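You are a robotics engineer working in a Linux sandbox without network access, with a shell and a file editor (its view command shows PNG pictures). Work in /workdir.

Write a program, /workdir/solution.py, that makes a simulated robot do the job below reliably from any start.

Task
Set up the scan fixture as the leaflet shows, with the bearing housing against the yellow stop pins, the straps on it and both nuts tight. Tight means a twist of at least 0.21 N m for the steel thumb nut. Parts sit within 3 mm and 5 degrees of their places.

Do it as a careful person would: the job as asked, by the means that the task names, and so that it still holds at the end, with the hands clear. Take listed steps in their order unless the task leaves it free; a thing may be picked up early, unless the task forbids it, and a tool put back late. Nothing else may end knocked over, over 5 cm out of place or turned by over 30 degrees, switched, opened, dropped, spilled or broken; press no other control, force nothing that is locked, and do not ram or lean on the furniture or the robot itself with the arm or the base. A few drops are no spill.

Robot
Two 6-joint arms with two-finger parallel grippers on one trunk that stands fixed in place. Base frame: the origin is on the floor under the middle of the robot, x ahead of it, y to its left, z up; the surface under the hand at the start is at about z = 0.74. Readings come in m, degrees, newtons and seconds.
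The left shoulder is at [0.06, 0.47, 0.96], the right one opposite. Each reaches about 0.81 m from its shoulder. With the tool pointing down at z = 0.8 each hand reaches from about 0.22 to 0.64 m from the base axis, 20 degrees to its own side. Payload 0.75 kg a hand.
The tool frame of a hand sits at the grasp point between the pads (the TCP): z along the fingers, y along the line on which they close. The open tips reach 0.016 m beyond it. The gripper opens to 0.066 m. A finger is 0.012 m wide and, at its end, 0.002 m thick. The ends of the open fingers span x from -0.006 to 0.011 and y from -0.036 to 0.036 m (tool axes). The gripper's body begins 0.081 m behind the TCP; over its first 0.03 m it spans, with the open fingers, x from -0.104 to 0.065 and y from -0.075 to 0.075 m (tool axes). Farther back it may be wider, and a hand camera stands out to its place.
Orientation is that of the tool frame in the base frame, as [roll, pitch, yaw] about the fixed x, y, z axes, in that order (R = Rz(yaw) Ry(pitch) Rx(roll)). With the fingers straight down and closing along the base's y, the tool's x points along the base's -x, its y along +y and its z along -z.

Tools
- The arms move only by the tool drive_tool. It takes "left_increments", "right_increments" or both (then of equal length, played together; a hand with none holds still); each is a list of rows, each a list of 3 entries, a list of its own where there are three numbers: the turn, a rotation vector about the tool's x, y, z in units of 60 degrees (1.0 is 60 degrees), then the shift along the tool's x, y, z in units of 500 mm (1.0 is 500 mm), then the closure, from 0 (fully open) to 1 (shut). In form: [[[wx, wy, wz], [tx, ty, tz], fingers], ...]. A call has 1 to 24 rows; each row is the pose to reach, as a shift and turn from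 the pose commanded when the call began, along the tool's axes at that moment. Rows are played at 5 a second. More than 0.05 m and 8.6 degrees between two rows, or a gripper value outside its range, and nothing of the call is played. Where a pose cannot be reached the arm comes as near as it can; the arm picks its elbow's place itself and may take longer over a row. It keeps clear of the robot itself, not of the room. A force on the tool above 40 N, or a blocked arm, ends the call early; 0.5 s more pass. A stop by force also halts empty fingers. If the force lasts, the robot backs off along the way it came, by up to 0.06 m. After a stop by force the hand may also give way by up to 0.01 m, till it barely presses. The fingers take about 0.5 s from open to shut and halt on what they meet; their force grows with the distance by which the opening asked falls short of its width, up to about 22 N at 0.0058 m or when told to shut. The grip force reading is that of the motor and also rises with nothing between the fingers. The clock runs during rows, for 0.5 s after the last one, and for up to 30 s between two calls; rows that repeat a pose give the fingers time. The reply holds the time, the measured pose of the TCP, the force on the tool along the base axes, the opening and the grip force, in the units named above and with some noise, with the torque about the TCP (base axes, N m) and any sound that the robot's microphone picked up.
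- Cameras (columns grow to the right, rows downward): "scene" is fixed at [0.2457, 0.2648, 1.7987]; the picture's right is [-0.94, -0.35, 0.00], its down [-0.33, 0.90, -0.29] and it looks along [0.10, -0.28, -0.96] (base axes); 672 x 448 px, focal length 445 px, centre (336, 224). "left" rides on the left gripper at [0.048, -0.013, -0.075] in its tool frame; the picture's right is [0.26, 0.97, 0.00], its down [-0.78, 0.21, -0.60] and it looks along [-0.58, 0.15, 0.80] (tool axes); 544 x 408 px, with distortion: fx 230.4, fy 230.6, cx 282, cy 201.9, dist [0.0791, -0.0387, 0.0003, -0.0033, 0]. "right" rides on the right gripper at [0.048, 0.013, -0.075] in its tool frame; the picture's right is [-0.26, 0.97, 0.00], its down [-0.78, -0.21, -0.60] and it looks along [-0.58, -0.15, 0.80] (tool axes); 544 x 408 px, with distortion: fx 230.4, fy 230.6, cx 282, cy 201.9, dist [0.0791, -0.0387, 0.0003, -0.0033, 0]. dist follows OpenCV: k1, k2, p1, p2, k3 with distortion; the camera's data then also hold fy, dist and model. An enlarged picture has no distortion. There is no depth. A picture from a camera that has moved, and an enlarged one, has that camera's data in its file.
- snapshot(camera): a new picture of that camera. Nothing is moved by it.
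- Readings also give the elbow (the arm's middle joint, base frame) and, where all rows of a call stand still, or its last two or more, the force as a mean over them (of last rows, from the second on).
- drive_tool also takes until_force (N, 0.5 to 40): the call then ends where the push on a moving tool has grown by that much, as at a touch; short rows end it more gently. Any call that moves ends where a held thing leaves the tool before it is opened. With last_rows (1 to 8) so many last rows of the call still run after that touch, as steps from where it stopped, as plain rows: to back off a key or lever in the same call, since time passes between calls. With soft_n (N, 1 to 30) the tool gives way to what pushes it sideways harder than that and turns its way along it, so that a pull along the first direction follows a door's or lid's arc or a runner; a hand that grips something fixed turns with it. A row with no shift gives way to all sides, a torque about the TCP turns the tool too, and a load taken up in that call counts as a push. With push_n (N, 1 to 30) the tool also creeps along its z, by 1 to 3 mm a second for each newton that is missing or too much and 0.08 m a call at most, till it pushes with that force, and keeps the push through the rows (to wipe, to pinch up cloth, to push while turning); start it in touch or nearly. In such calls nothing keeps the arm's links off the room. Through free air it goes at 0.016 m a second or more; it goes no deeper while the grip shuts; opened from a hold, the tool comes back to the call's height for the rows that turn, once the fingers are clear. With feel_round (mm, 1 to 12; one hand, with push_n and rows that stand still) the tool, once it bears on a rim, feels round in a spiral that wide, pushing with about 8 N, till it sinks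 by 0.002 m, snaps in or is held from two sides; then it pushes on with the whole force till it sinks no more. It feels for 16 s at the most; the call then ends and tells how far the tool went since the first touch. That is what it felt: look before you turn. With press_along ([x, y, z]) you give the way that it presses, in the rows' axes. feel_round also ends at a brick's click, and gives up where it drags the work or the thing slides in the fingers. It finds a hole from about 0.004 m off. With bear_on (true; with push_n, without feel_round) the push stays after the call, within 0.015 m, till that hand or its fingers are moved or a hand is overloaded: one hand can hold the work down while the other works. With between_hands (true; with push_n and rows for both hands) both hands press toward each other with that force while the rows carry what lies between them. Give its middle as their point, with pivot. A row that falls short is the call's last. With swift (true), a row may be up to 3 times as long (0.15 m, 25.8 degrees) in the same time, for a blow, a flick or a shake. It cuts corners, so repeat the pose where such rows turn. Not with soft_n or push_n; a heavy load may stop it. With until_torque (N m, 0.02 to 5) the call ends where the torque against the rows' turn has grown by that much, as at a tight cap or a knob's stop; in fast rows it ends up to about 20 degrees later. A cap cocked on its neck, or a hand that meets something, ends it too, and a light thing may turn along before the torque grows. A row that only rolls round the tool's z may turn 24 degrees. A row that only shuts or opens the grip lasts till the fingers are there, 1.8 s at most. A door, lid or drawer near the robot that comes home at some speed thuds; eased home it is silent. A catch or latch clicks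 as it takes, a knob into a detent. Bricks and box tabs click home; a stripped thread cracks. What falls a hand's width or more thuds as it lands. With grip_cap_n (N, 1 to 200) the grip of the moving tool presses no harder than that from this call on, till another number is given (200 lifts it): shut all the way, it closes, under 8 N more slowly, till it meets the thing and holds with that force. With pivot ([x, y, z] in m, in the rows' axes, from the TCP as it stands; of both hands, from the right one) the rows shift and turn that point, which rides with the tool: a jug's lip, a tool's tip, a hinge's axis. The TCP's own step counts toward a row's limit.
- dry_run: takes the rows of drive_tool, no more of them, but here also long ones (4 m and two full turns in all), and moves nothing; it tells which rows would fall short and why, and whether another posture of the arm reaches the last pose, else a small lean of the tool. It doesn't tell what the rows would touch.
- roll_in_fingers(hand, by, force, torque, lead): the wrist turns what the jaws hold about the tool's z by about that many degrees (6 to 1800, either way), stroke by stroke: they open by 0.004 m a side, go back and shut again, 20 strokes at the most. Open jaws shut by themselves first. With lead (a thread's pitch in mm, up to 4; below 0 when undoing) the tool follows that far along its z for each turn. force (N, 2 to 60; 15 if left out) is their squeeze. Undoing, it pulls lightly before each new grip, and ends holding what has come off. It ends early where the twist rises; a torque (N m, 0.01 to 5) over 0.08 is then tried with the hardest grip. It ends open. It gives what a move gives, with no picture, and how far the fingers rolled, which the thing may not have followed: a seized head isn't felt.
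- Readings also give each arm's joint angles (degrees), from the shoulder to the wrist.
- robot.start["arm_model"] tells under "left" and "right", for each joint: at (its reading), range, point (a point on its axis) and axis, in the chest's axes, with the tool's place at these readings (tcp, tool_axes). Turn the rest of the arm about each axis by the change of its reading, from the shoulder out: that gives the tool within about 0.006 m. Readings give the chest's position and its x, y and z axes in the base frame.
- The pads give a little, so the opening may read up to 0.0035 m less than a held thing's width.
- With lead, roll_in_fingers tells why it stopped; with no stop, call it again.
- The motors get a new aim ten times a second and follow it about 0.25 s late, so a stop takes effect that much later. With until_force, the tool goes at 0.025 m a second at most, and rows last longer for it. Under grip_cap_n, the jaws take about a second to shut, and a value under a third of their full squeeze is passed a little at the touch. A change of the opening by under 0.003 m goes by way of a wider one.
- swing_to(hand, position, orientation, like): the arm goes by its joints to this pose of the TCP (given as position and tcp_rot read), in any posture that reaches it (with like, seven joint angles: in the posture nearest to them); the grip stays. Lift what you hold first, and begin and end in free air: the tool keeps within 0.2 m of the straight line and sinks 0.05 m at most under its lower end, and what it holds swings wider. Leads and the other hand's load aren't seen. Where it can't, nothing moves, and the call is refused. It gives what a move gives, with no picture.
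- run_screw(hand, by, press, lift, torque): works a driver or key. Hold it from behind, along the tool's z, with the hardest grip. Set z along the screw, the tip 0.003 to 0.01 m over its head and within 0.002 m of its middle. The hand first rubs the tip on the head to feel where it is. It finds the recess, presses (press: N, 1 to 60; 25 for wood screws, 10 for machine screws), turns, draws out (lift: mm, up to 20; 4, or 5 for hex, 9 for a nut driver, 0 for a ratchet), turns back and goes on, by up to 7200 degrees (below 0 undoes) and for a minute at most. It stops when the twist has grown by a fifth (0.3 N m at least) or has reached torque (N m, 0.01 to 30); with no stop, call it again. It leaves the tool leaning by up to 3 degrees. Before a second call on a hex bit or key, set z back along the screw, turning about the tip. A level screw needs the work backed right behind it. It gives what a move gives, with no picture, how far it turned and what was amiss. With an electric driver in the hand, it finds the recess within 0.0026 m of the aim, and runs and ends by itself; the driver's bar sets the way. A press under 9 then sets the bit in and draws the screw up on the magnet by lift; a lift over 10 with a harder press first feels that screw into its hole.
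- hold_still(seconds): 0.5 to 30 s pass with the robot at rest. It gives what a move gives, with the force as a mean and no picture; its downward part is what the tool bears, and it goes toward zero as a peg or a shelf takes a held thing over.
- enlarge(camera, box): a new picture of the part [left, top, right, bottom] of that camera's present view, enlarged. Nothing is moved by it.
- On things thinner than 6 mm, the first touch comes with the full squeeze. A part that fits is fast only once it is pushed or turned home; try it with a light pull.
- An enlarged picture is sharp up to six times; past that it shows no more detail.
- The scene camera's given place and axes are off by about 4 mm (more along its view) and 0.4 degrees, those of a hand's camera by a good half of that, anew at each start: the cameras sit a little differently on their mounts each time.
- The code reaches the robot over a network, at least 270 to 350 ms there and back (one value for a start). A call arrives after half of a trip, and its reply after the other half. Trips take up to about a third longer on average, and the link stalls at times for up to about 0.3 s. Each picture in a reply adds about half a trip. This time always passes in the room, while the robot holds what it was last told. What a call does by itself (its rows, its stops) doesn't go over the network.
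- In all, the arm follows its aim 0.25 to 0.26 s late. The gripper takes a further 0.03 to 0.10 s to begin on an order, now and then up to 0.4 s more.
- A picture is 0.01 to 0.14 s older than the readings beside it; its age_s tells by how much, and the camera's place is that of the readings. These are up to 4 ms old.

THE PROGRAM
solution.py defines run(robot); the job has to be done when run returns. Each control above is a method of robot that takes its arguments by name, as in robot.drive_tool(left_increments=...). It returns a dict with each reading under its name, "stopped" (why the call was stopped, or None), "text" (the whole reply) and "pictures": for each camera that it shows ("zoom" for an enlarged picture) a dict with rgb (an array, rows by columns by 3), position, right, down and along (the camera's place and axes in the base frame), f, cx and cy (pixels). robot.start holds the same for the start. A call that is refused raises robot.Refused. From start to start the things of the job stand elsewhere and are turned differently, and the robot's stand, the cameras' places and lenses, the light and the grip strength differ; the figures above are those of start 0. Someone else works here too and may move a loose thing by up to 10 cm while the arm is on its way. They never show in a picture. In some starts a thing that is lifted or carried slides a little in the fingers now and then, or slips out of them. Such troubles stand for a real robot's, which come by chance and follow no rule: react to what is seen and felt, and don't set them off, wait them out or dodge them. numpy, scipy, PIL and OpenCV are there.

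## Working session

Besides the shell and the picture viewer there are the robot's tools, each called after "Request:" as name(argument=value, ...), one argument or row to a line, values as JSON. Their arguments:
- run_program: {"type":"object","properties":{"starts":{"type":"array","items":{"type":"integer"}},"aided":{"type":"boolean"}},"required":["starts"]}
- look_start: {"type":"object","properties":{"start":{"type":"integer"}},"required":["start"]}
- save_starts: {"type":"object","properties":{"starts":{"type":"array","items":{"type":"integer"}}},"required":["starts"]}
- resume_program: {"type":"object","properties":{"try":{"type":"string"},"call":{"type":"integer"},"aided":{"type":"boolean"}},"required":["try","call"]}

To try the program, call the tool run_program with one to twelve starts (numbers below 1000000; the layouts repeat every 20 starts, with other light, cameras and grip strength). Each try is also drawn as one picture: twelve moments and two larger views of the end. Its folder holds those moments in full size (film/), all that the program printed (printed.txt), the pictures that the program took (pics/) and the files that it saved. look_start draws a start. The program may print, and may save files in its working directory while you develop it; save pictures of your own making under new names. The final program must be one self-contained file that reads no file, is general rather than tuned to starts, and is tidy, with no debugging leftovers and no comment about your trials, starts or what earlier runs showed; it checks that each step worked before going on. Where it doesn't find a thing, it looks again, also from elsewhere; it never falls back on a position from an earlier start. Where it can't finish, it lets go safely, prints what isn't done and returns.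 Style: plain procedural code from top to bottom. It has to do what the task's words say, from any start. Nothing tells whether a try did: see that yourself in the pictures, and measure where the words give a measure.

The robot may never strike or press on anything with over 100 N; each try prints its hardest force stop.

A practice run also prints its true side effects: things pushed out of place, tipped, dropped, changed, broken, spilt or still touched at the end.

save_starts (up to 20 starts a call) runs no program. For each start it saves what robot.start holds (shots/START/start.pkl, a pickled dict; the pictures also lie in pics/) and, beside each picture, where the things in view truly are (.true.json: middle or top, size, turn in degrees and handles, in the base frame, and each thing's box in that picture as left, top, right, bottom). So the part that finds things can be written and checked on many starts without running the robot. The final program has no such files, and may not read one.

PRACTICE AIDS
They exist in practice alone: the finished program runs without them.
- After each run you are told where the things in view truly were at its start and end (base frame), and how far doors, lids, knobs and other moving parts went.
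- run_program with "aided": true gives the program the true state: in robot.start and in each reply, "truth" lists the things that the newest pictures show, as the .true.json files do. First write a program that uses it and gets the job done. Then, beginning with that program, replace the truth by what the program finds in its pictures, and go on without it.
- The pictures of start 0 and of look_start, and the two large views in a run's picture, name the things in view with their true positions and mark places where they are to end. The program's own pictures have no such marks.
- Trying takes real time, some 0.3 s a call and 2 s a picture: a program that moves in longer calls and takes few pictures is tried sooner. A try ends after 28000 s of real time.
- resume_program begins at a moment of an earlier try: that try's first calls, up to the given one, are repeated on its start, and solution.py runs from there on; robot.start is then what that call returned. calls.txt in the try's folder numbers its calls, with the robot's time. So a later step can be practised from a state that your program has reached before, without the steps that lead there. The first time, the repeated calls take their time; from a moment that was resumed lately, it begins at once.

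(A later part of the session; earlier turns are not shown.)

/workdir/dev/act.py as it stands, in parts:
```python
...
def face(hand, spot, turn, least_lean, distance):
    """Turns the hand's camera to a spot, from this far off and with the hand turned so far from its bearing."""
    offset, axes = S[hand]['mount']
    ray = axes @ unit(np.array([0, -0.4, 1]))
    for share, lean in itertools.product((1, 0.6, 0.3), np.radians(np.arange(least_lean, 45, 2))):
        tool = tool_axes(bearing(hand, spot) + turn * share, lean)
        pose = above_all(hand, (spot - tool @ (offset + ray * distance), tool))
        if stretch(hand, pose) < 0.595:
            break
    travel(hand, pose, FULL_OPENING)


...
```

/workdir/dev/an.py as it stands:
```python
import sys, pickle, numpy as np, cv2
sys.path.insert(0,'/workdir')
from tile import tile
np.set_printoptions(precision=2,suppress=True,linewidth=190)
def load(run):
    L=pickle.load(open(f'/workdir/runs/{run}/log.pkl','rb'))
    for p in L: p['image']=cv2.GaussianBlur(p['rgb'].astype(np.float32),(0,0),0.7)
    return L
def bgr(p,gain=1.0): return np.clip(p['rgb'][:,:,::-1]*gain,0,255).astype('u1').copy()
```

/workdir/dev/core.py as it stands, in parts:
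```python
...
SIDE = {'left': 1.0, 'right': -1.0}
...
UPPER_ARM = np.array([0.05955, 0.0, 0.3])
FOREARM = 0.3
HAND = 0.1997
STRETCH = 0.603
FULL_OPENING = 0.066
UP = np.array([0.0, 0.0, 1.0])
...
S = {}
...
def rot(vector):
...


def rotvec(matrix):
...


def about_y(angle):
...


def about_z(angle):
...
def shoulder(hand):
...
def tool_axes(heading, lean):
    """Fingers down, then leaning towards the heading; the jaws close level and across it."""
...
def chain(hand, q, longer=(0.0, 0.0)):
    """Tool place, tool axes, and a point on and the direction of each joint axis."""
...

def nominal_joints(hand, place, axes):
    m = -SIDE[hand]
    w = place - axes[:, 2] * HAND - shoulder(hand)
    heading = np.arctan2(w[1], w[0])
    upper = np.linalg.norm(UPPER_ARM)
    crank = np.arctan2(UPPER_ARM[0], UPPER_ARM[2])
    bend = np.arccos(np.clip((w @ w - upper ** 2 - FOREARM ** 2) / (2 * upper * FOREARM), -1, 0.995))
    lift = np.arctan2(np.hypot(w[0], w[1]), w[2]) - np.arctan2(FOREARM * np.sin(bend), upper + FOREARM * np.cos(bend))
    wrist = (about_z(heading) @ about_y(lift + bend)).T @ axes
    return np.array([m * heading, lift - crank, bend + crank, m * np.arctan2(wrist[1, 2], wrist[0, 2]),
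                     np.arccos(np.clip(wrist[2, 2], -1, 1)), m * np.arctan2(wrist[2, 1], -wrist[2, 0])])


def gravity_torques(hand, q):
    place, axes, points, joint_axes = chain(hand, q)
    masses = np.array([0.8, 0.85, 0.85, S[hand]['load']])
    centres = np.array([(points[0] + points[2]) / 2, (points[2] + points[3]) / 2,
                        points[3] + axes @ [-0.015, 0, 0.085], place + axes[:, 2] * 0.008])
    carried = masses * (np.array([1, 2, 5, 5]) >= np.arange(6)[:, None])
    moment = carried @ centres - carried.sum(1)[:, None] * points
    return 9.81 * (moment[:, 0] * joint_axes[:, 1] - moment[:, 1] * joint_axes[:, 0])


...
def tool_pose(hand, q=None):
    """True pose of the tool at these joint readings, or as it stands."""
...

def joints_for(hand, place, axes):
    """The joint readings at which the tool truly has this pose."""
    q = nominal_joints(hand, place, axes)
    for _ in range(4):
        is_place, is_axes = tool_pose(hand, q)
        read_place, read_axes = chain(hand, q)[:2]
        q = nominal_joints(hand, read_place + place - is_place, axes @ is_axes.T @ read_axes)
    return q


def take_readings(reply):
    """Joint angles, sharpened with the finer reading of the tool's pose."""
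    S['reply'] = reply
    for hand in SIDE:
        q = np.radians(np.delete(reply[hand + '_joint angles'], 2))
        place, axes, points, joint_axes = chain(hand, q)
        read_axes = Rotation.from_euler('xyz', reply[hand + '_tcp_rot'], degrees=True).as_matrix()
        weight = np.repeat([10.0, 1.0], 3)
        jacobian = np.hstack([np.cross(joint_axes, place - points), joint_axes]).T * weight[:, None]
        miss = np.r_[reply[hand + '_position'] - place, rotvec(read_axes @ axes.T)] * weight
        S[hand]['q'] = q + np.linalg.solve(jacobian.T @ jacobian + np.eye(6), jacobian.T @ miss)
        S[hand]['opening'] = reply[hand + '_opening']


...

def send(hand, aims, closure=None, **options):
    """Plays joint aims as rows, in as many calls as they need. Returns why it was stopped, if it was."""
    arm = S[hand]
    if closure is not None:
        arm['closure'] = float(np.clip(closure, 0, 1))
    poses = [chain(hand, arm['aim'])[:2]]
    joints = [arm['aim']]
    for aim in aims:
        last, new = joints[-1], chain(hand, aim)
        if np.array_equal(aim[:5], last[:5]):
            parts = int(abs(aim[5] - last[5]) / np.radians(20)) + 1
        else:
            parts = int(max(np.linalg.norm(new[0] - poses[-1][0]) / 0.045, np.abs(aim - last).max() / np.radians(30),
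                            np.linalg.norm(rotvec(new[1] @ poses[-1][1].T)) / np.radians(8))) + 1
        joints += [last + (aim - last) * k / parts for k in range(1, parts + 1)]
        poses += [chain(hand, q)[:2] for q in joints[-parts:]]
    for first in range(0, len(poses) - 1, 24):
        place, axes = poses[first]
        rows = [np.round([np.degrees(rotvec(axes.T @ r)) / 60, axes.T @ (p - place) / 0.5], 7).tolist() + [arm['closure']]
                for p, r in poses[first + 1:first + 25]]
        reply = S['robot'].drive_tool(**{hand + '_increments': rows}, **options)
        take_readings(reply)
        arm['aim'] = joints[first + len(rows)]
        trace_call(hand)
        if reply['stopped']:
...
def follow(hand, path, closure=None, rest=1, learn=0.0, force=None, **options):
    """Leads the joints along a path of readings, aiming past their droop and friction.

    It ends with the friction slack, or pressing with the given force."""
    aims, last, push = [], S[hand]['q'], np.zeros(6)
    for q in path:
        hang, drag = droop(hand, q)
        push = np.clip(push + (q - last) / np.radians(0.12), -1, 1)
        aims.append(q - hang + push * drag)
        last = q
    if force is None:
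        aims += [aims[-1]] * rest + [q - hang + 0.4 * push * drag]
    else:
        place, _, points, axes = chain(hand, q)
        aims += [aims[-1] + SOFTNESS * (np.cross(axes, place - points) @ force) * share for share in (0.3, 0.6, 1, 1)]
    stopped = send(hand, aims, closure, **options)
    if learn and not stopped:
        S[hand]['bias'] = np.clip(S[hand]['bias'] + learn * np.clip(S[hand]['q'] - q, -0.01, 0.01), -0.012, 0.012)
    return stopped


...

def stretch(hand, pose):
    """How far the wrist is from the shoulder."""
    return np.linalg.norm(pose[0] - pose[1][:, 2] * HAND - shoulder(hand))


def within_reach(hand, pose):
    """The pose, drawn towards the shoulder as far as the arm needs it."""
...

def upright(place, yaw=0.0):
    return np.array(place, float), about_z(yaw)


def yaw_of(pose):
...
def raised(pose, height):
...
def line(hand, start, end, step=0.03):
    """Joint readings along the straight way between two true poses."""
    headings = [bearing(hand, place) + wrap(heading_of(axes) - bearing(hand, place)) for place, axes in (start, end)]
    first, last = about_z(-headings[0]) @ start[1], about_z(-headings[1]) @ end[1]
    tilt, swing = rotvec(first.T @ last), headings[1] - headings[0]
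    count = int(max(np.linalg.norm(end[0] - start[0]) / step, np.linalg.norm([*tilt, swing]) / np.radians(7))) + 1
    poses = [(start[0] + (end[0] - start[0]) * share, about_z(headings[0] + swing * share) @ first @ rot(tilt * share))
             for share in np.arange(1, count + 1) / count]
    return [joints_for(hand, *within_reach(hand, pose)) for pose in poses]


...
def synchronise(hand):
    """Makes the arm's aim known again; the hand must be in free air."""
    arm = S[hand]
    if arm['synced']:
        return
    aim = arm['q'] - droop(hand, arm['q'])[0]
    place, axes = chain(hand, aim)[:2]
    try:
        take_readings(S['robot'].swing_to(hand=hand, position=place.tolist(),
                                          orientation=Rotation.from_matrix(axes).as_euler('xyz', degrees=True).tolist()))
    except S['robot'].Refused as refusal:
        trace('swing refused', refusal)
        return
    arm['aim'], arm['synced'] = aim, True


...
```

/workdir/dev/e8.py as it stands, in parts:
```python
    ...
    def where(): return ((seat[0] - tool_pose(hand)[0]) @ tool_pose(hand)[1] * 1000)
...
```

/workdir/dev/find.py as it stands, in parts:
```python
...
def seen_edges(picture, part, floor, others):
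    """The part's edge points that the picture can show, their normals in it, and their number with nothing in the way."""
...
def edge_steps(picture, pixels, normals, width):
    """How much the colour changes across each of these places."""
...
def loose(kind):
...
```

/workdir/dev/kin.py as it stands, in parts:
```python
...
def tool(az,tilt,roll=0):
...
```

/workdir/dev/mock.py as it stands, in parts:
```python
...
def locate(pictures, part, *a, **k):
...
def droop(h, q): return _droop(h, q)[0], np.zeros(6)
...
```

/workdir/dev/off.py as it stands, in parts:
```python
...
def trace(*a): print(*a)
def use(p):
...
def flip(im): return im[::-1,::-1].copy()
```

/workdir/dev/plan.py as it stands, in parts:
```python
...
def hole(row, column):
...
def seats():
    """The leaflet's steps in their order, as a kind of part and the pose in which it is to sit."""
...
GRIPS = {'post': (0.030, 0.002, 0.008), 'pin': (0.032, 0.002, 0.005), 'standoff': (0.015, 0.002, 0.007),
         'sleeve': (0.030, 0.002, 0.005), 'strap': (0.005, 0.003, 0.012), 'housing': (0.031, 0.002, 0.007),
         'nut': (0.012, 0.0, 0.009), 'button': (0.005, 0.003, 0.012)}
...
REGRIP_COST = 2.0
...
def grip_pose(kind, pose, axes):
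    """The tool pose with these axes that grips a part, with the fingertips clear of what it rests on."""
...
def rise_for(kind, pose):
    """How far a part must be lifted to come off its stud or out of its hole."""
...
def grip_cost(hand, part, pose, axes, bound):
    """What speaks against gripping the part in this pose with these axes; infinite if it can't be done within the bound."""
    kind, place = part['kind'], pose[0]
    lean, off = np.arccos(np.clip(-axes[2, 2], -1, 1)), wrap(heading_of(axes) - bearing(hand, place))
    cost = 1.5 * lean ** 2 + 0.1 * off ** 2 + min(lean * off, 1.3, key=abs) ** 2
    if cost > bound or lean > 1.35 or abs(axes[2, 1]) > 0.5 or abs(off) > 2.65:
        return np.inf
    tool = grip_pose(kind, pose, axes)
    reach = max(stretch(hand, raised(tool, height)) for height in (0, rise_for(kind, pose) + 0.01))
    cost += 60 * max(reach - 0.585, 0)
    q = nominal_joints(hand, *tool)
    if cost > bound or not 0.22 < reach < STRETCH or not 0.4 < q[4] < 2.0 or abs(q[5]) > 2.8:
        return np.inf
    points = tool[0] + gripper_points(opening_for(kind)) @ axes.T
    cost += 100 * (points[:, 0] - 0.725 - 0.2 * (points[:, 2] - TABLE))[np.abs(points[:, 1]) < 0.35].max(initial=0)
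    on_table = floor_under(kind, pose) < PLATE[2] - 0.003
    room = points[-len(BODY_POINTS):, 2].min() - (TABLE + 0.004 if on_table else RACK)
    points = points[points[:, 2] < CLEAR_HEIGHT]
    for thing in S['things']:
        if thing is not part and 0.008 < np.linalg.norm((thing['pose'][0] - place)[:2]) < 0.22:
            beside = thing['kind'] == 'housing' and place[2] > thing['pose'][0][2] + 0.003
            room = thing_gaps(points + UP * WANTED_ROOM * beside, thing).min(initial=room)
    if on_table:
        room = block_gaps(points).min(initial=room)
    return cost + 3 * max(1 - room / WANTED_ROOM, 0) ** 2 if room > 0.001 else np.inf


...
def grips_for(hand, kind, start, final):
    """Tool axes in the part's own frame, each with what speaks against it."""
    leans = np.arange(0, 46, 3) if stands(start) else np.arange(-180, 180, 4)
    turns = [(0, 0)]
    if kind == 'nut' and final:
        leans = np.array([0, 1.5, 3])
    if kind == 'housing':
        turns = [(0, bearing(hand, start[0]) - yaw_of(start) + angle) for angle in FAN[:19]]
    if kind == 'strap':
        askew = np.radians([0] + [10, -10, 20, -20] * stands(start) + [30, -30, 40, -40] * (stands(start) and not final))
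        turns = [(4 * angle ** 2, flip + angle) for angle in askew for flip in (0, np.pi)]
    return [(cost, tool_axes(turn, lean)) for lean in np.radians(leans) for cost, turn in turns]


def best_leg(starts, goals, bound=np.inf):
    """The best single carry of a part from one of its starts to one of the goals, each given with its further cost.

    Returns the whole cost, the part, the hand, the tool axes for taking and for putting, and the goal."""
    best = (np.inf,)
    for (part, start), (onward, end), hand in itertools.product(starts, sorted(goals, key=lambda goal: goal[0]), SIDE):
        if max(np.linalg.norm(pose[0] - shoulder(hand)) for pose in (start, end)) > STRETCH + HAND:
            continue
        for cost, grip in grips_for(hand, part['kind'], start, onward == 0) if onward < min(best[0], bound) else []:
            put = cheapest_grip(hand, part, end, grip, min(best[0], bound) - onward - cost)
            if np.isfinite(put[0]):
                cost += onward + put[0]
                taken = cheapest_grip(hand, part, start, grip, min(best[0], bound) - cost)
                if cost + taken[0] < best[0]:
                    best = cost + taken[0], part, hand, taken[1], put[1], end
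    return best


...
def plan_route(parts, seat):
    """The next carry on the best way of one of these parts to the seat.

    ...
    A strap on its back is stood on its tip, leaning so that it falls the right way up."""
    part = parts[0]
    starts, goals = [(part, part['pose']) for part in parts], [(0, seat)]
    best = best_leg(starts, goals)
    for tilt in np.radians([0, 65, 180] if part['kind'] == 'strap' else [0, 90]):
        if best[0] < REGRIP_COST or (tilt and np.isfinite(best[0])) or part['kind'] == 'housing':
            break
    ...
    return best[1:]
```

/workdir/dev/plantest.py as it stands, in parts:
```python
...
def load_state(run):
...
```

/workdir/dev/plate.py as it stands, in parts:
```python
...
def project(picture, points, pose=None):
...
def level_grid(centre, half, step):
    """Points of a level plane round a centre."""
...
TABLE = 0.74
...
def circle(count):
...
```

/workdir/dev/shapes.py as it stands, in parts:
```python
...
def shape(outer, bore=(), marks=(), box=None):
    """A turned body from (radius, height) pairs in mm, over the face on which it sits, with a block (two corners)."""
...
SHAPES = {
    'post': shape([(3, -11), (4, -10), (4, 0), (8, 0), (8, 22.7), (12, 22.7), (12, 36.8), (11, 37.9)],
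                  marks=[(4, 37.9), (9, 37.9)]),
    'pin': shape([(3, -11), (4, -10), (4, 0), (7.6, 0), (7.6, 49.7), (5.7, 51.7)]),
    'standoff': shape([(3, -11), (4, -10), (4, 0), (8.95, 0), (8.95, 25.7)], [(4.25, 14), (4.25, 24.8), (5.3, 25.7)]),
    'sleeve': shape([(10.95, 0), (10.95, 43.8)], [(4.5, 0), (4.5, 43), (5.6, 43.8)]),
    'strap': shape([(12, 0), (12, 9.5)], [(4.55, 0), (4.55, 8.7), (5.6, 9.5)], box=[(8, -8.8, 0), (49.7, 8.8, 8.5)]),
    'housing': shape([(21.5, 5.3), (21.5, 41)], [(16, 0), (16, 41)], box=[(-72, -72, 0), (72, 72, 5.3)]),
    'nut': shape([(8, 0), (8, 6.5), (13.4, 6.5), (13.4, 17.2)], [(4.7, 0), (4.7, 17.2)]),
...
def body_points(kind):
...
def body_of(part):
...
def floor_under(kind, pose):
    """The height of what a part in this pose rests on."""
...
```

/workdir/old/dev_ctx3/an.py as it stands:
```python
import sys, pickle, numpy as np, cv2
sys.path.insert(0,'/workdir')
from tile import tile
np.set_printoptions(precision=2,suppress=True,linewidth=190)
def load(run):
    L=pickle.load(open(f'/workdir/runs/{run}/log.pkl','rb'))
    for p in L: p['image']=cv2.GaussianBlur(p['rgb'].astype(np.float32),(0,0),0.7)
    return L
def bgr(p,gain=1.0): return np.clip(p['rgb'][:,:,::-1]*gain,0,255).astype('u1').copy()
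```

```bash
cd /workdir; mkdir -p old/dev_ctx4; cp dev/*.py old/dev_ctx4/; python - <<'E'
import re
def sub(path, pairs):
    s=open(path).read()
    for a,b in pairs:
        assert s.count(a)==1,(path,a,s.count(a))
        s=s.replace(a,b)
    open(path,'w').write(s)
def between(path,a,b):
    s=open(path).read(); i=s.index(a); return s[i:s.index(b,i)]
c='dev/core.py'
sub(c,[
("STRETCH = 0.603\n","REACH = 0.81\n"),
(between(c,"def nominal_joints","def gravity_torques"),'''def nominal_joints(hand, place, axes, longer=(0.0, 0.0)):
    m = -SIDE[hand]
    w = place - axes[:, 2] * HAND - shoulder(hand)
    heading = np.arctan2(w[1], w[0])
    upper, lower = np.linalg.norm(UPPER_ARM + UP * longer[0]), FOREARM + longer[1]
    crank = np.arctan2(UPPER_ARM[0], UPPER_ARM[2] + longer[0])
    bend = np.arccos(np.clip((w @ w - upper ** 2 - lower ** 2) / (2 * upper * lower), -1, 0.999))
    lift = np.arctan2(np.hypot(w[0], w[1]), w[2]) - np.arctan2(lower * np.sin(bend), upper + lower * np.cos(bend))
    wrist = (about_z(heading) @ about_y(lift + bend)).T @ axes
    return np.array([m * heading, lift - crank, bend + crank, m * np.arctan2(wrist[1, 2], wrist[0, 2]),
                     np.arccos(np.clip(wrist[2, 2], -1, 1)), m * np.arctan2(wrist[2, 1], -wrist[2, 0])])


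'''),
(between(c,"def joints_for","def take_readings"),'''def joints_for(hand, place, axes):
    """The joint readings at which the tool truly has this pose."""
    e, offset = S[hand]['errors'], S[hand]['seen_mount'][0]
    tilt = rot([e[9], e[10], 0])
    place = shoulder(hand) + (place + axes @ offset - shoulder(hand) - e[6:9]) @ tilt
    axes = tilt.T @ axes @ rot(-e[14:17])
    q = nominal_joints(hand, place - axes @ (offset + e[11:14]), axes, e[17:19]) - e[:6]
    return q - np.r_[0, e[19:23], 0] * gravity_torques(hand, q)


def strain(q):
    """How near the arm is to the end of its reach: 0 is at ease, 1 the most that it can work at."""
    return max((np.degrees(q[1]) - 58) / 9, (42 - np.degrees(q[2])) / 16, 0)


def in_range(q):
    """The joint angles, with the elbow bent as much more as the shoulder's limit and the arm's length need."""
    more = max(2 * (q[1] - np.radians(69.5)), np.radians(22) - q[2], 0)
    return q + more * np.array([0, -0.5, 1, 0, -0.5 * np.cos(q[3]), 0])


'''),
(between(c,"def send(","    for first in range"),'''def in_steps(hand, last, aim):
    """Joint aims from one to the next, so close together that each step fits a row."""
    (place, axes), (new_place, new_axes) = chain(hand, last)[:2], chain(hand, aim)[:2]
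    most_turn = np.radians(20 if np.array_equal(aim[:5], last[:5]) else 8)
    size = max(np.linalg.norm(new_place - place) / 0.045, np.linalg.norm(rotvec(new_axes @ axes.T)) / most_turn,
               np.abs(aim - last).max() / np.radians(30))
    if size <= 1:
        return [aim]
    return [q for pair in itertools.pairwise(np.linspace(last, aim, int(size) + 2)) for q in in_steps(hand, *pair)]


def send(hand, aims, closure=None, **options):
    """Plays joint aims as rows, in as many calls as they need. Returns why it was stopped, if it was."""
    arm = S[hand]
    if closure is not None:
        arm['closure'] = float(np.clip(closure, 0, 1))
    joints = [arm['aim']]
    for aim in aims:
        joints += in_steps(hand, joints[-1], in_range(aim))
    poses = [chain(hand, q)[:2] for q in joints]
'''),
('''        S[hand]['bias'] = np.clip(S[hand]['bias'] + learn * np.clip(S[hand]['q'] - q, -0.01, 0.01), -0.012, 0.012)
''','''        S[hand]['bias'] = np.clip(S[hand]['bias'] + learn * np.clip(S[hand]['q'] - q, -0.01, 0.01), -0.012, 0.012)
        S[hand]['synced'] &= (np.abs(S[hand]['bias']) < 0.012).sum() > 3
'''),
(between(c,"def stretch(","def upright"),""),
("joints_for(hand, *within_reach(hand, pose))","joints_for(hand, *pose)"),
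("    aim = arm['q'] - droop(hand, arm['q'])[0]\n    place, axes = chain(hand, aim)[:2]\n","    arm['bias'] = arm['bias'] / 2\n    aim = in_range(arm['q'] - droop(hand, arm['q'])[0])\n    place, axes = chain(hand, aim)[:2]\n"),
])
p='dev/plan.py'
sub(p,[
(between(p,"    reach = max(stretch","    points = tool[0]"),'''    if np.linalg.norm(tool[0] - axes[:, 2] * HAND - shoulder(hand)) > REACH - HAND + 0.005:
        return np.inf
    q = joints_for(hand, *tool)
    effort = max(strain(q), strain(joints_for(hand, *raised(tool, rise_for(kind, pose) + 0.01))))
    cost += 1.2 * effort ** 2
    if cost > bound or effort > 1 or q[2] > 2.6 or not 0.4 < q[4] < 2.0 or abs(q[5]) > 2.8:
        return np.inf
'''),
("> STRETCH + HAND:","> REACH:"),
("'housing': (0.031, 0.002, 0.007)","'housing': (0.0355, 0.002, 0.007)"),
("leans = np.array([0, 1.5, 3])","leans = np.arange(0, 6.1, 1.5)"),
("leans = np.arange(0, 46, 3) if","leans = np.arange(0, 49, 3) if"),
])
sub('dev/shapes.py',[("shape([(21.5, 5.3), (21.5, 41)], [(16, 0), (16, 41)]","shape([(23, 5.3), (23, 39.5), (21.5, 41)], [(16, 0), (16, 41)]")])
sub('dev/act.py',[("if stretch(hand, pose) < 0.595:","if strain(joints_for(hand, *pose)) < 0.7:")])
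E
grep -n "stretch\|STRETCH" dev/{core,plate,shapes,find,plan,act}.py; cat dev/plantest.py; cat dev/mock.py | head -70
```

```text
exec(open('/workdir/dev/off.py').read())
trace=lambda *a:None
import pickle
def show(route,kind):
    part,h,ta,pa,end=route
    f=lambda a,p:'lean %+.0f off %.0f'%(np.degrees(np.arccos(np.clip(-a[2,2],-1,1)))*np.sign(-a[2,0]),np.degrees(wrap(heading_of(a)-bearing(h,p[0]))))
    return ' | %s %s -> %s (%d,%d,%d,t%d)'%(h[0],f(ta,part['pose']),f(pa,end),*(end[0][:2]*1000),np.degrees(yaw_of(end)),np.degrees(np.arccos(end[1][2,2])))
def load_state(run):
    S.clear(); S.update(pickle.load(open(f'/workdir/runs/{run}/ckpt.pkl','rb'))[0]['state']); S['rack_holes']=[t['pose'][0] for t in S['things'] if SHAPES[t['kind']]['foot']<0]
if __name__=='__main__':
  for s in sys.argv[1:]:
    load_state(s); print(s)
    for kind,seat in seats():
        out=''; t0=time.time()
        if kind=='housing': seat=upright(seat[0],np.round(yaw_of(loose(kind)[0]['pose'])/(np.pi/2))*np.pi/2)
        for _ in range(3):
            r=plan_route(loose(kind),seat)
            if not r: out+=' NONE'; break
            out+=show(r,kind); t=r[0]; t['pose']=r[4]
            if r[4] is seat: t['state']='set'; break
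        print('  %-8s %2.0fs'%(kind,time.time()-t0),out)
"""Offline dry run of the control flow: ideal arm, stubbed vision."""
import sys, os, pickle, numpy as np
os.makedirs('/tmp/mock', exist_ok=True); os.chdir('/tmp/mock')
exec(open('/workdir/solution.py').read())
class Refused(Exception): pass
class Mock:
    Refused = Refused
    def __init__(self, s):
        self.start = pickle.load(open('/workdir/shots/%d/start.pkl' % s, 'rb')); self.t = 0; self.start['truth'] = []
        self.cmd = {h: (np.array(self.start[h + '_position']), Rotation.from_euler('xyz', self.start[h + '_tcp_rot'], degrees=True).as_matrix()) for h in SIDE}
        self.open = {h: 0.066 for h in SIDE}; self.tw = 0; self.turned = 0; self.minq5 = 9
    def q(self, h):
        q = nominal_joints(h, *self.cmd[h]); return q + (droop(h, q)[0] - S[h]['bias'] if S.get(h, {}).get('aim') is not None else 0)
    def reply(self, stopped=None):
        r = dict(t=self.t, stopped=stopped, text='', pictures={})
        for h in SIDE:
            q = self.q(h); p, R = chain(h, q)[:2]
            r.update({h + '_position': p, h + '_tcp_rot': Rotation.from_matrix(R).as_euler('xyz', degrees=True), h + '_opening': self.open[h], h + '_joint angles': np.insert(np.degrees(q), 2, 0), h + '_ft_force': [0, 0, 0], h + '_wrist_torque': [0, 0, self.tw]})
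        return r
    def drive_tool(self, left_increments=None, right_increments=None, until_torque=None, **k):
        h = 'left' if left_increments else 'right'; rows = left_increments or right_increments
        assert 1 <= len(rows) <= 24
        p0, R0 = self.cmd[h]; last = (p0, R0)
        for w, t, g in rows:
            new = p0 + R0 @ np.array(t) * 0.5, R0 @ rot(np.radians(np.array(w) * 60))
            turn = rotvec(last[1].T @ new[1])
            assert np.linalg.norm(new[0] - last[0]) < 0.05 and np.degrees(np.linalg.norm(turn)) < (24 if np.hypot(*turn[:2]) < 1e-3 else 8.6) and 0 <= g <= 1
            q = nominal_joints(h, *new); self.minq5 = min(self.minq5, q[4])
            if q[4] > 2.2 or q[4] < 0.15 or abs(q[5]) > 3.1 or abs(q[3]) > 3.1 or np.abs(q - nominal_joints(h, *last)).max() > 0.6: print('JOINTS', S.get('tag'), np.degrees(q))
            last = new
        self.cmd[h] = last; self.t += 0.2 * len(rows) + 0.9
        near = S[h]['held'] or min(S['things'], key=lambda t: np.linalg.norm(t['pose'][0] + t['pose'][1][:, 2] * GRIPS.get(t['kind'], [9])[0] - tool_pose(h)[0]), default=None)
        self.open[h] = (1 - g) * 0.066 if g < 1 else 2 * SHAPES[near['kind']]['radius'] - 0.001
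        self.turned += bool(until_torque); self.tw = 0.5 if self.turned % 8 == 0 and self.turned else 0.1
        return self.reply('torque' if until_torque and self.turned % 8 == 0 else None)
    def swing_to(self, hand, position, orientation):
        self.cmd[hand] = np.array(position), Rotation.from_euler('xyz', orientation, degrees=True).as_matrix(); self.t += 1.5; return self.reply()
    def hold_still(self, seconds): return self.reply()
    def snapshot(self, camera, box=None):
        p = dict(self.start['pictures'][camera]); self.t += 0.6
        if box: assert 0 <= box[0] < box[2] <= p['rgb'].shape[1] + 1e-6 and 0 <= box[1] < box[3] <= p['rgb'].shape[0] + 1e-6, box
        if camera in SIDE:
            P, R = chain(camera, self.q(camera))[:2]; o, A = S[camera]['mount']; A = R @ A
            p.update(position=P + R @ o, right=A[:, 0], down=A[:, 1], along=A[:, 2])
        return dict(self.reply(), pictures={camera: p, 'zoom': p})
    enlarge = snapshot
s = int(sys.argv[1]); state = pickle.load(open('/workdir/runs/012_start%d/ckpt.pkl' % s, 'rb'))[0]['state']
_locate = locate
def locate(pictures, part, *a, **k):
    _locate(pictures, part, *a, **k); return dict(part, match=0.9)
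def learn_from_plate(p, rough=False): S[p['camera']]['views'].append(0); return True
def find_fingers(p): return 0.6, S[p['camera']]['mount']
def looks_right(*a): return True
def take_stock(p, kind, middle):
    if not S.get('got ' + kind): S['things'] += [t for t in state['things'] if t['kind'] == kind]; S['got ' + kind] = 1
_droop, _follow = droop, follow
def droop(h, q): return _droop(h, q)[0], np.zeros(6)
def follow(*a, force=None, **k): return _follow(*a, force=None if force is None else force * 0, **k)
if len(sys.argv) > 2: exec(sys.argv[2])
m = Mock(s); run(m); print('t', m.t, 'min q5', m.minq5)
```

```bash
cd /workdir; cat > /tmp/a.py <<'E'
import sys; sys.argv=sys.argv[:1]+sys.argv[1:]
runs=sys.argv[1:]; __name__='x'
exec(open('/workdir/dev/plantest.py').read())
for s in runs:
    load_state('018_start'+s)
    err=[]
    for h in SIDE:
        for x,y,l in ((0.5,0.1,0.1),(0.6,0,0.6),(0.4,0.3,0)):
            pose=np.array([x,y*SIDE[h],0.8]),tool_axes(0.2*SIDE[h],l); err.append(np.linalg.norm(tool_pose(h,joints_for(h,*pose))[0]-pose[0])*1000)
    out='%s inv %.2f: '%(s,max(err)); t0=time.time()
    for kind,seat in seats():
        if kind=='housing': seat=upright(seat[0],np.round(yaw_of(loose(kind)[0]['pose'])/(np.pi/2))*np.pi/2)
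        out+=kind[:3]+' '
        for _ in range(3):
            r=plan_route(loose(kind),seat)
            if not r: out+=' NONE'; break
            t,h,ta,pa,end=r; t['pose']=end
            out+='%s%.0f/%.1f>'%(h[0],np.degrees(np.arccos(-pa[2,2])),strain(joints_for(h,*grip_pose(kind,end,pa))))
            if end is seat: t['state']='set'; break
        out=out[:-1]+' '
    print(out,'%.0fs'%(time.time()-t0))
E
python /tmp/a.py 1 3 13 & python /tmp/a.py 5 6 10; wait
```

```text
5 inv 51.00: sta r45/0.8 sta l36/0.4 sta l21/0.1 but r39/0.7 but l33/0.2 but l15/0.2 pin r3/0.0>l45/0.9 pin r6/0.2>l27/0.3 pin r45/0.8 sle r0/0.0>l6/0.0 sle r9/0.0 hou l30/0.3 str r0/0.0>l6/0.0 str r39/0.0>r6/0.0 nut r0/0.0>l5/0.0 nut r27/0.0>r5/0.0 pos r21/0.2>l30/0.3 pos r21/0.2>l0/0.0 pos r30/0.2 pos r0/0.0  21s
6 inv 47.91: sta l42/0.7 sta l33/0.3 sta l15/0.3 but l39/0.4 but l30/0.2 but l12/0.1 pin r3/0.0>l39/0.8 pin r9/0.0>l24/0.1 pin r45/0.8 sle r0/0.0>l3/0.0 sle r15/0.0 hou l27/0.2 str r48/0.9 str r27/0.0>r6/0.0 nut r0/0.0>l2/0.0 nut r5/0.0 pos r0/0.0>l42/0.0 pos r45/0.9 pos r30/0.2 pos r0/0.0  29s
10 inv 47.69: sta l45/0.7 sta l33/0.4 sta l18/0.2 but l42/0.5 but l30/0.4 but l15/0.0 pin r3/0.0>l45/0.8 pin r6/0.2>l27/0.1 pin r45/0.8 sle r0/0.0>l6/0.0 sle r9/0.0 hou l30/0.1 str r48/0.9 str r21/0.0>r6/0.0 nut r0/0.0>l3/0.0 nut r3/0.0 pos l36/0.0 pos r45/0.9 pos r30/0.2 pos r0/0.0  31s
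1 inv 50.88: sta l45/0.9 sta l36/0.3 sta l21/0.1 but l45/0.5 but l33/0.2 but l15/0.2 pin r3/0.0>l48/0.8 pin r6/0.1>l27/0.3 pin r42/0.8 sle r0/0.0>l6/0.0 sle r6/0.0 hou l30/0.3 str r48/0.7 str r18/0.0 nut r0/0.0>l5/0.0 nut r33/0.0>r3/0.0 pos r0/0.0>l48/0.0 pos r45/0.7 pos r27/0.3 pos r0/0.0  15s
3 inv 54.78: sta l42/0.7 sta r24/0.1 sta l15/0.3 but l39/0.5 but r21/0.0 but l12/0.2 pin r3/0.0>l42/0.8 pin r9/0.1>l24/0.2 pin r48/1.0 sle r6/0.0>l3/0.0 sle  NON hou l27/0.3 str r24/0.0>l3/0.0 str  NON nut r0/0.0>l3/0.0 nut r15/0.0>r6/0.0 pos r18/0.3>l27/0.3 pos r18/0.3>l0/0.0 pos r33/0.3 pos r0/0.0  426s
13 inv 52.50: sta l42/0.8 sta l33/0.4 sta l18/0.2 but l39/0.6 but l30/0.4 but l15/0.0 pin l45/0.7 pin r9/0.0>l27/0.1 pin r48/0.8 sle r3/0.0>l6/0.0 sle r6/0.0 hou l30/0.4 str r33/0.0>l6/0.0 str r27/0.0>r9/0.0 nut r0/0.0>l3/0.0 nut r5/0.0 pos l33/0.0 pos r0/0.0>l33/0.0 pos r33/0.1 pos r0/0.0  34s
```

```bash
cd /workdir; cat > dev/ed.py <<'E'
def sub(path, pairs):
    s=open(path).read()
    for a,b in pairs:
        assert s.count(a)==1,(path,a,s.count(a))
        s=s.replace(a,b)
    open(path,'w').write(s)
def between(path,a,b):
    s=open(path).read(); i=s.index(a); return s[i:s.index(b,i)] if b else s[i:]
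E
python - <<'E'
exec(open('dev/ed.py').read())
sub('dev/core.py',[("(np.degrees(q[1]) - 58) / 9, (42 - np.degrees(q[2])) / 16","(np.degrees(q[1]) - 58) / 11.5, (42 - np.degrees(q[2])) / 18")])
sub('dev/plan.py',[("cost += 1.2 * effort ** 2","cost += 2.2 * effort ** 3"),("np.arange(0, 49, 3)","np.arange(0, 58, 3)"),
('''    part = parts[0]
    starts, goals = [(part, part['pose']) for part in parts], [(0, seat)]
    best = best_leg(starts, goals)
''','''    starts = [(part, part['pose']) for part in parts if best_leg([(part, part['pose'])], [(1, part['pose'])])[1:]]
    part, goals = parts[0], [(0, seat)]
    best = best_leg(starts, goals)
'''),
("if best[0] < REGRIP_COST or (tilt and np.isfinite(best[0])) or part['kind'] == 'housing':","if best[0] < REGRIP_COST or (tilt and np.isfinite(best[0])) or part['kind'] == 'housing' or not starts:"),
])
E
sed -i 's/(0.6,0,0.6)/(0.55,0.1,0.6)/' /tmp/a.py; python /tmp/a.py 1 3 13 & python /tmp/a.py 5 6 32; wait
```

```text
1 inv 0.00: sta l45/0.7 sta l33/0.4 sta l18/0.3 but l42/0.5 but l30/0.4 but l15/0.1 pin r3/0.0>l48/0.6 pin r6/0.1>l27/0.2 pin r42/0.6 sle r0/0.0>l6/0.0 sle r3/0.0 hou l30/0.3 str r48/0.5 str r18/0.0 nut r0/0.0>l5/0.0 nut r33/0.0>r3/0.0 pos r0/0.0>l48/0.0 pos r45/0.6 pos r27/0.3 pos r0/0.0  17s
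3 inv 0.00: sta l42/0.6 sta r24/0.0 sta l15/0.2 but l39/0.4 but r18/0.0 but l12/0.2 pin r3/0.0>l42/0.6 pin r9/0.1>l24/0.2 pin r48/0.8 sle r6/0.0>l3/0.0 sle r48/0.0 hou l27/0.3 str r24/0.0>l3/0.0 str r45/0.0>r9/0.0 nut r0/0.0>l2/0.0 nut r15/0.0>r6/0.0 pos r18/0.2>l27/0.2 pos r18/0.2>l0/0.0 pos r30/0.4 pos r0/0.0  44s
13 inv 0.00: sta l42/0.7 sta l33/0.3 sta l15/0.4 but l39/0.5 but l30/0.3 but l12/0.3 pin l45/0.6 pin r9/0.0>l24/0.3 pin r45/0.8 sle r3/0.0>l6/0.0 sle r6/0.0 hou l30/0.3 str r33/0.0>l6/0.0 str r27/0.0>r6/0.1 nut r0/0.0>l3/0.0 nut r5/0.0 pos l33/0.0 pos r48/0.6 pos r30/0.3 pos r0/0.0  40s
5 inv 0.00: sta r45/0.6 sta l33/0.4 sta l18/0.3 but r39/0.5 but r21/0.0 but l15/0.1 pin r3/0.0>l48/0.6 pin r6/0.1>l27/0.2 pin r45/0.6 sle r0/0.0>l6/0.0 sle r6/0.0 hou l30/0.3 str r0/0.0>l6/0.0 str r39/0.0>r6/0.0 nut r0/0.0>l5/0.0 nut r27/0.0>r3/0.0 pos r21/0.1>l30/0.3 pos r21/0.1>l0/0.0 pos r27/0.4 pos r0/0.0  26s
6 inv 0.00: sta l42/0.5 sta l30/0.4 sta l15/0.2 but l39/0.3 but l27/0.4 but l12/0.1 pin r3/0.0>l39/0.7 pin r6/0.2>l24/0.1 pin r45/0.7 sle r0/0.0>l3/0.0 sle r12/0.0 hou l27/0.2 str r48/0.7 str r27/0.0>r6/0.0 nut r0/0.0>l2/0.0 nut r3/0.0 pos r0/0.0>l42/0.0 pos r48/0.6 pos r27/0.4 pos r0/0.0  34s
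32 inv 0.00: sta l45/0.5 sta l33/0.3 sta l15/0.4 but l39/0.5 but l30/0.3 but l12/0.3 pin r0/0.0>l45/0.6 pin r6/0.2>l24/0.3 pin r45/0.7 sle r0/0.0>l3/0.1 sle r6/0.0 hou l30/0.1 str r24/0.0>l6/0.0 str r30/0.0>r6/0.0 nut r0/0.0>l3/0.0 nut r5/0.0 pos l45/0.0 pos r45/0.7 pos r30/0.2 pos r0/0.0  41s
```

```bash
cd /workdir; cat > dev/fallen.py <<'E'


# ---------------------------------------------------------------- finding a part that has fallen

def floor_at(points):
    """The height of the table, the plate, a rack or the housing's flange under each point."""
    flanges = [(place, axes, SHAPES['housing']['box'][1]) for thing in S['things'] if thing['kind'] == 'housing'
               for place, axes in [thing['pose']]]
    heights = np.full(points.shape[:-1], TABLE)
    for place, axes, half in S['blocks'] + flanges:
        over = (np.abs((points - place)[..., :2] @ axes[:2, :2]) < half[:2]).all(-1)
        heights[over] = np.maximum(heights[over], place[2] + half[2])
    return heights


def ways_to_lie(kind):
    """Axes in which such a part may come to rest, each with the depth to which it may sink into a hole."""
    if kind == 'housing':
        return [(about_z(yaw), 0) for yaw in np.radians(np.arange(0, 90, 4))]
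    yaws = np.radians(np.arange(0, 360, 15))
    if kind == 'strap':
        tilts = [about_y(tilt) for tilt in np.radians([0, -25, 25, 155, 180, 205])] + [rot([1.57, 0, 0]), rot([-1.57, 0, 0])]
        return [(about_z(yaw) @ tilt, 0) for yaw in yaws for tilt in tilts]
    ways = [(about_z(yaw) @ about_y(tilt), 0) for yaw in yaws for tilt in np.radians([30, 62, 86, 118])]
    return ways + [(np.eye(3), 0), (np.eye(3), -SHAPES[kind]['foot']), (about_y(np.pi), 0)]


def hide_known(picture):
    """Takes the edges of the things whose places are known out of the picture."""
    known = np.zeros(picture['rgb'].shape[:2], np.uint8)
    for thing in S['things']:
        if thing['kind'] != 'housing':
            body = body_of(thing)
            pixels = project(picture, body[body[:, 2] > floor_under(thing['kind'], thing['pose']) - 0.001])
            cv2.fillConvexPoly(known, cv2.convexHull(np.clip(pixels, -9000, 9000).astype(np.int32)), 1)
    return dict(picture, edges=np.where(cv2.dilate(known, np.ones((7, 7)))[..., None], np.nan, picture['edges']))


def likely_poses(pictures, kind, middle, half):
    """The poses round the middle in which the part's outline falls best on edges of the pictures, the best first."""
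    places = level_grid(middle, (half, half), 0.003).reshape(-1, 3)
    tries = []
    for axes, depth in ways_to_lie(kind):
        body = body_points(kind) @ axes.T
        origins, support = places - body.mean(0), body[np.argsort(body[:, 2], kind='stable')[:len(body) // 2:len(body) // 30]]
        origins[:, 2] = (floor_at(origins[:, None] + support) - support[:, 2]).max(1) - depth
        model, merit = np.r_[middle[:2], np.median(origins[:, 2])], np.zeros(len(places))
        for picture in pictures:
            points, normals, _ = seen_edges(picture, dict(kind=kind, pose=(model, axes)), model[2] + body[:, 2].min() + depth, [])
            few = slice(None, None, len(points) // 40 + 1)
            pixels = project(picture, origins[:, None] + points[few] - model)
            steps = edge_steps(picture, pixels, normals[few], 0.002 * picture['f'] / np.linalg.norm(model - picture['pose'][0]))
            merit += np.nan_to_num(steps / (steps + 1.5), nan=0.2).mean(1)
        for _ in range(3):
            best = merit.argmax()
            tries.append((merit[best], places[best], (origins[best], axes)))
            merit[np.linalg.norm(places - places[best], axis=1) < 0.015] = 0
    chosen = []
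    for _, place, pose in sorted(tries, key=lambda guess: -guess[0]):
        if sum(np.linalg.norm(place - other) < 0.015 for other, _ in chosen) < 5:
            chosen.append((place, pose))
    return [pose for _, pose in chosen]


def find_fallen(pictures, kind, middle, half):
    """The best fit of a part of this kind in any pose round the middle."""
    pictures = [hide_known(picture) for picture in pictures]
    fits = []
    for pose in likely_poses(pictures, kind, middle, half)[:20]:
        part = dict(kind=kind, pose=pose, state='loose', seen=S['reply']['t'])
        for share in (1, 0.4):
            floor, pivot = floor_at(body_of(part)).min(), body_of(part).mean(0)
            part = locate(pictures, part, np.repeat([0.004, 0.25], 3) * share, floor, pivot=pivot)
            if part['match'] < 0.3:
                break
        fits.append(part)
    return fits
E
cat > dev/droptest.py <<'E'
exec(open('/workdir/dev/off.py').read()); exec(open('/workdir/dev/fallen.py').read())
import ast
def cases(s):
    L=load(f'018_start{s}'); lies=[l for l in open(f'/workdir/runs/018_start{s}/trace.txt') if 'LIES' in l]
    for l in lies:
        t=float(l.split()[0]); kind=l.split()[2]; ts=ast.literal_eval('['+l.split('] [',1)[1])
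        P=[p for p in L if p['tag']=='drop '+kind and p['camera']!='scene' and t<p['t']<t+35][:3]
        if ts and len(P)==3: yield t,kind,ts[0],P
def setup(P):
    S['things']=P[0]['things']; S['blocks']=P[0]['blocks']; S['reply']={'t':0}
    return [use(p) for p in P]
def centre(part):
    f=SHAPES[part['kind']]; return part['pose'][0]+part['pose'][1]@np.array([0.0189*(part['kind']=='strap'),0,(f['foot']+f['top'])/2])
if __name__=='__main__':
  rng=np.random.default_rng(0)
  for s in sys.argv[1:]:
    for t,kind,truth,P in cases(s):
        P=setup(P); c=np.array(truth['centre'])+[0.0022,0,0]; t0=time.time()
        fits=find_fallen(P,kind,np.r_[c[:2]+rng.uniform(-0.02,0.02,2),TABLE],0.06)
        good=[np.linalg.norm(centre(f)-c)<0.005 for f in fits]
        b=max(range(len(fits)),key=lambda i:fits[i]['match']); f=fits[b]
        wrong=max([f['match'] for f in fits if np.linalg.norm(centre(f)-c)>0.015],default=0)
        print(s,round(t),kind,'tilt',truth['tilt'],'| best #%d %.2f off %.1f tilt %.0f | first good %s | best far %.2f | %.0fs'%(b,f['match'],np.linalg.norm(centre(f)-c)*1000,np.degrees(np.arccos(np.clip(f['pose'][1][2,2],-1,1))),good.index(True) if any(good) else None,wrong,time.time()-t0),flush=True)
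        pickle.dump(fits,open(f'/tmp/fits_{s}_{round(t)}.pkl','wb'))
E
export OMP_NUM_THREADS=1 OPENBLAS_NUM_THREADS=1; python dev/droptest.py 1 5 > /tmp/o1 2>&1 & python dev/droptest.py 3 6 > /tmp/o2 2>&1; wait; cat /tmp/o1 /tmp/o2
```

```text
1 125 standoff tilt 90 | best #3 0.68 off 1.1 tilt 89 | first good 0 | best far 0.25 | 6s
1 168 standoff tilt 0 | best #0 0.84 off 0.5 tilt 1 | first good 0 | best far 0.77 | 7s
1 209 standoff tilt 90 | best #5 0.85 off 1.1 tilt 90 | first good 0 | best far 0.76 | 6s
1 253 button tilt 90 | best #1 0.37 off 5.8 tilt 5 | first good 4 | best far 0.30 | 4s
1 297 button tilt 90 | best #1 0.68 off 1.4 tilt 90 | first good 0 | best far 0.21 | 5s
1 337 button tilt 90 | best #3 0.40 off 5.5 tilt 177 | first good 0 | best far 0.34 | 5s
1 378 pin tilt 90 | best #0 0.70 off 0.4 tilt 90 | first good 0 | best far 0.36 | 7s
1 419 pin tilt 90 | best #1 0.81 off 0.6 tilt 90 | first good 0 | best far 0.72 | 8s
1 461 pin tilt 0 | best #0 0.85 off 0.8 tilt 0 | first good 0 | best far 0.33 | 6s
1 528 sleeve tilt 90 | best #0 0.77 off 0.8 tilt 90 | first good 0 | best far 0.36 | 6s
1 578 strap tilt 0 | best #0 0.73 off 1.2 tilt 1 | first good 0 | best far 0.51 | 12s
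1 699 post tilt 125 | best #0 0.69 off 0.6 tilt 125 | first good 0 | best far 0.28 | 7s
1 742 post tilt 0 | best #0 0.74 off 1.0 tilt 0 | first good 0 | best far 0.28 | 7s
1 783 post tilt 0 | best #0 0.77 off 0.7 tilt 0 | first good 0 | best far 0.28 | 7s
1 823 post tilt 80 | best #1 0.91 off 0.8 tilt 80 | first good 0 | best far 0.56 | 8s
1 865 housing tilt 0 | best #4 0.54 off 3.4 tilt 0 | first good 0 | best far 0.00 | 8s
5 667 strap tilt 0 | best #0 0.75 off 0.5 tilt 1 | first good 0 | best far 0.50 | 13s
5 722 strap tilt 0 | best #1 0.70 off 1.0 tilt 180 | first good 0 | best far 0.47 | 13s
5 819 post tilt 80 | best #0 0.77 off 0.9 tilt 80 | first good 0 | best far 0.52 | 8s
5 888 post tilt 80 | best #1 0.77 off 1.2 tilt 80 | first good 0 | best far 0.29 | 8s
5 928 post tilt 80 | best #2 0.73 off 1.5 tilt 80 | first good 0 | best far 0.46 | 8s
3 120 standoff tilt 180 | best #0 0.59 off 1.0 tilt 180 | first good 0 | best far 0.24 | 6s
3 163 standoff tilt 0 | best #1 0.59 off 8.1 tilt 179 | first good 0 | best far 0.29 | 6s
3 203 standoff tilt 0 | best #0 0.55 off 9.7 tilt 177 | first good 1 | best far 0.55 | 6s
3 246 button tilt 0 | best #0 0.53 off 1.2 tilt 7 | first good 0 | best far 0.34 | 5s
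3 289 button tilt 42 | best #0 0.56 off 45.6 tilt 6 | first good 1 | best far 0.56 | 5s
3 330 button tilt 64 | best #1 0.47 off 3.8 tilt 21 | first good 1 | best far 0.46 | 5s
3 371 pin tilt 0 | best #0 0.63 off 1.3 tilt 0 | first good 0 | best far 0.26 | 6s
3 414 pin tilt 90 | best #0 0.59 off 0.6 tilt 90 | first good 0 | best far 0.51 | 7s
3 456 pin tilt 23 | best #11 0.54 off 0.7 tilt 23 | first good 4 | best far 0.40 | 6s
3 527 sleeve tilt 90 | best #4 0.68 off 1.4 tilt 90 | first good 0 | best far 0.23 | 6s
3 615 strap tilt 155 | best #4 0.58 off 1.2 tilt 155 | first good 0 | best far 0.30 | 10s
3 720 post tilt 180 | best #0 0.55 off 1.2 tilt 179 | first good 0 | best far 0.29 | 6s
3 766 post tilt 180 | best #0 0.72 off 1.1 tilt 180 | first good 0 | best far 0.29 | 6s
3 807 post tilt 118 | best #4 0.76 off 1.1 tilt 118 | first good 0 | best far 0.34 | 8s
3 849 housing tilt 8 | best #1 0.49 off 4.1 tilt 8 | first good 0 | best far 0.19 | 9s
6 888 strap tilt 0 | best #0 0.75 off 0.5 tilt 2 | first good 0 | best far 0.52 | 13s
6 943 strap tilt 0 | best #0 0.79 off 0.6 tilt 0 | first good 0 | best far 0.55 | 13s
6 1037 post tilt 0 | best #0 0.81 off 0.5 tilt 0 | first good 0 | best far 0.18 | 8s
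6 1084 post tilt 0 | best #0 0.79 off 0.7 tilt 0 | first good 0 | best far 0.17 | 8s
6 1125 post tilt 0 | best #3 0.78 off 0.4 tilt 0 | first good 0 | best far 0.30 | 7s
6 1166 post tilt 180 | best #5 0.79 off 0.3 tilt 180 | first good 5 | best far 0.78 | 7s
```

```bash
cd /workdir; cat > /tmp/v.py <<'E'
import sys; args=sys.argv[1:]; __name__='x'
exec(open('/workdir/dev/droptest.py').read())
rows=[]
for a in args:
    s,tt=a.split('_')
    for t,kind,truth,P in cases(s):
        if round(t)!=int(tt): continue
        P=setup(P); fits=pickle.load(open(f'/tmp/fits_{a}.pkl','rb')); f=max(fits,key=lambda f:f['match']); c=np.array(truth['centre'])+[0.0022,0,0]
        row=[]
        for k,p in enumerate(P+P[:1]):
            u=project(p,c); r=(0.042 if kind=='strap' else 0.026)*p['f']/np.linalg.norm(c-p['pose'][0]); z=130/r
            im=cv2.warpAffine(bgr(p,1.3),np.array([[z,0,130-z*u[0]],[0,z,130-z*u[1]]]),(260,260),flags=cv2.INTER_CUBIC)
            if k==3:
                for w in project(p,seen_edges(p,f,floor_at(body_of(f)).min(),[])[0]): cv2.circle(im,tuple(int(x*16) for x in (w-u)*z+130),12,(255,0,255),-1,cv2.LINE_AA,4)
            row.append(flip(im))
        rows.append(np.hstack(row[:3] if False else row))
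cv2.imwrite('/tmp/h.png',np.vstack(rows))
E
python /tmp/v.py 1_253 1_337 3_330 3_163 5_722 3_615
```

```text
(no output)
```

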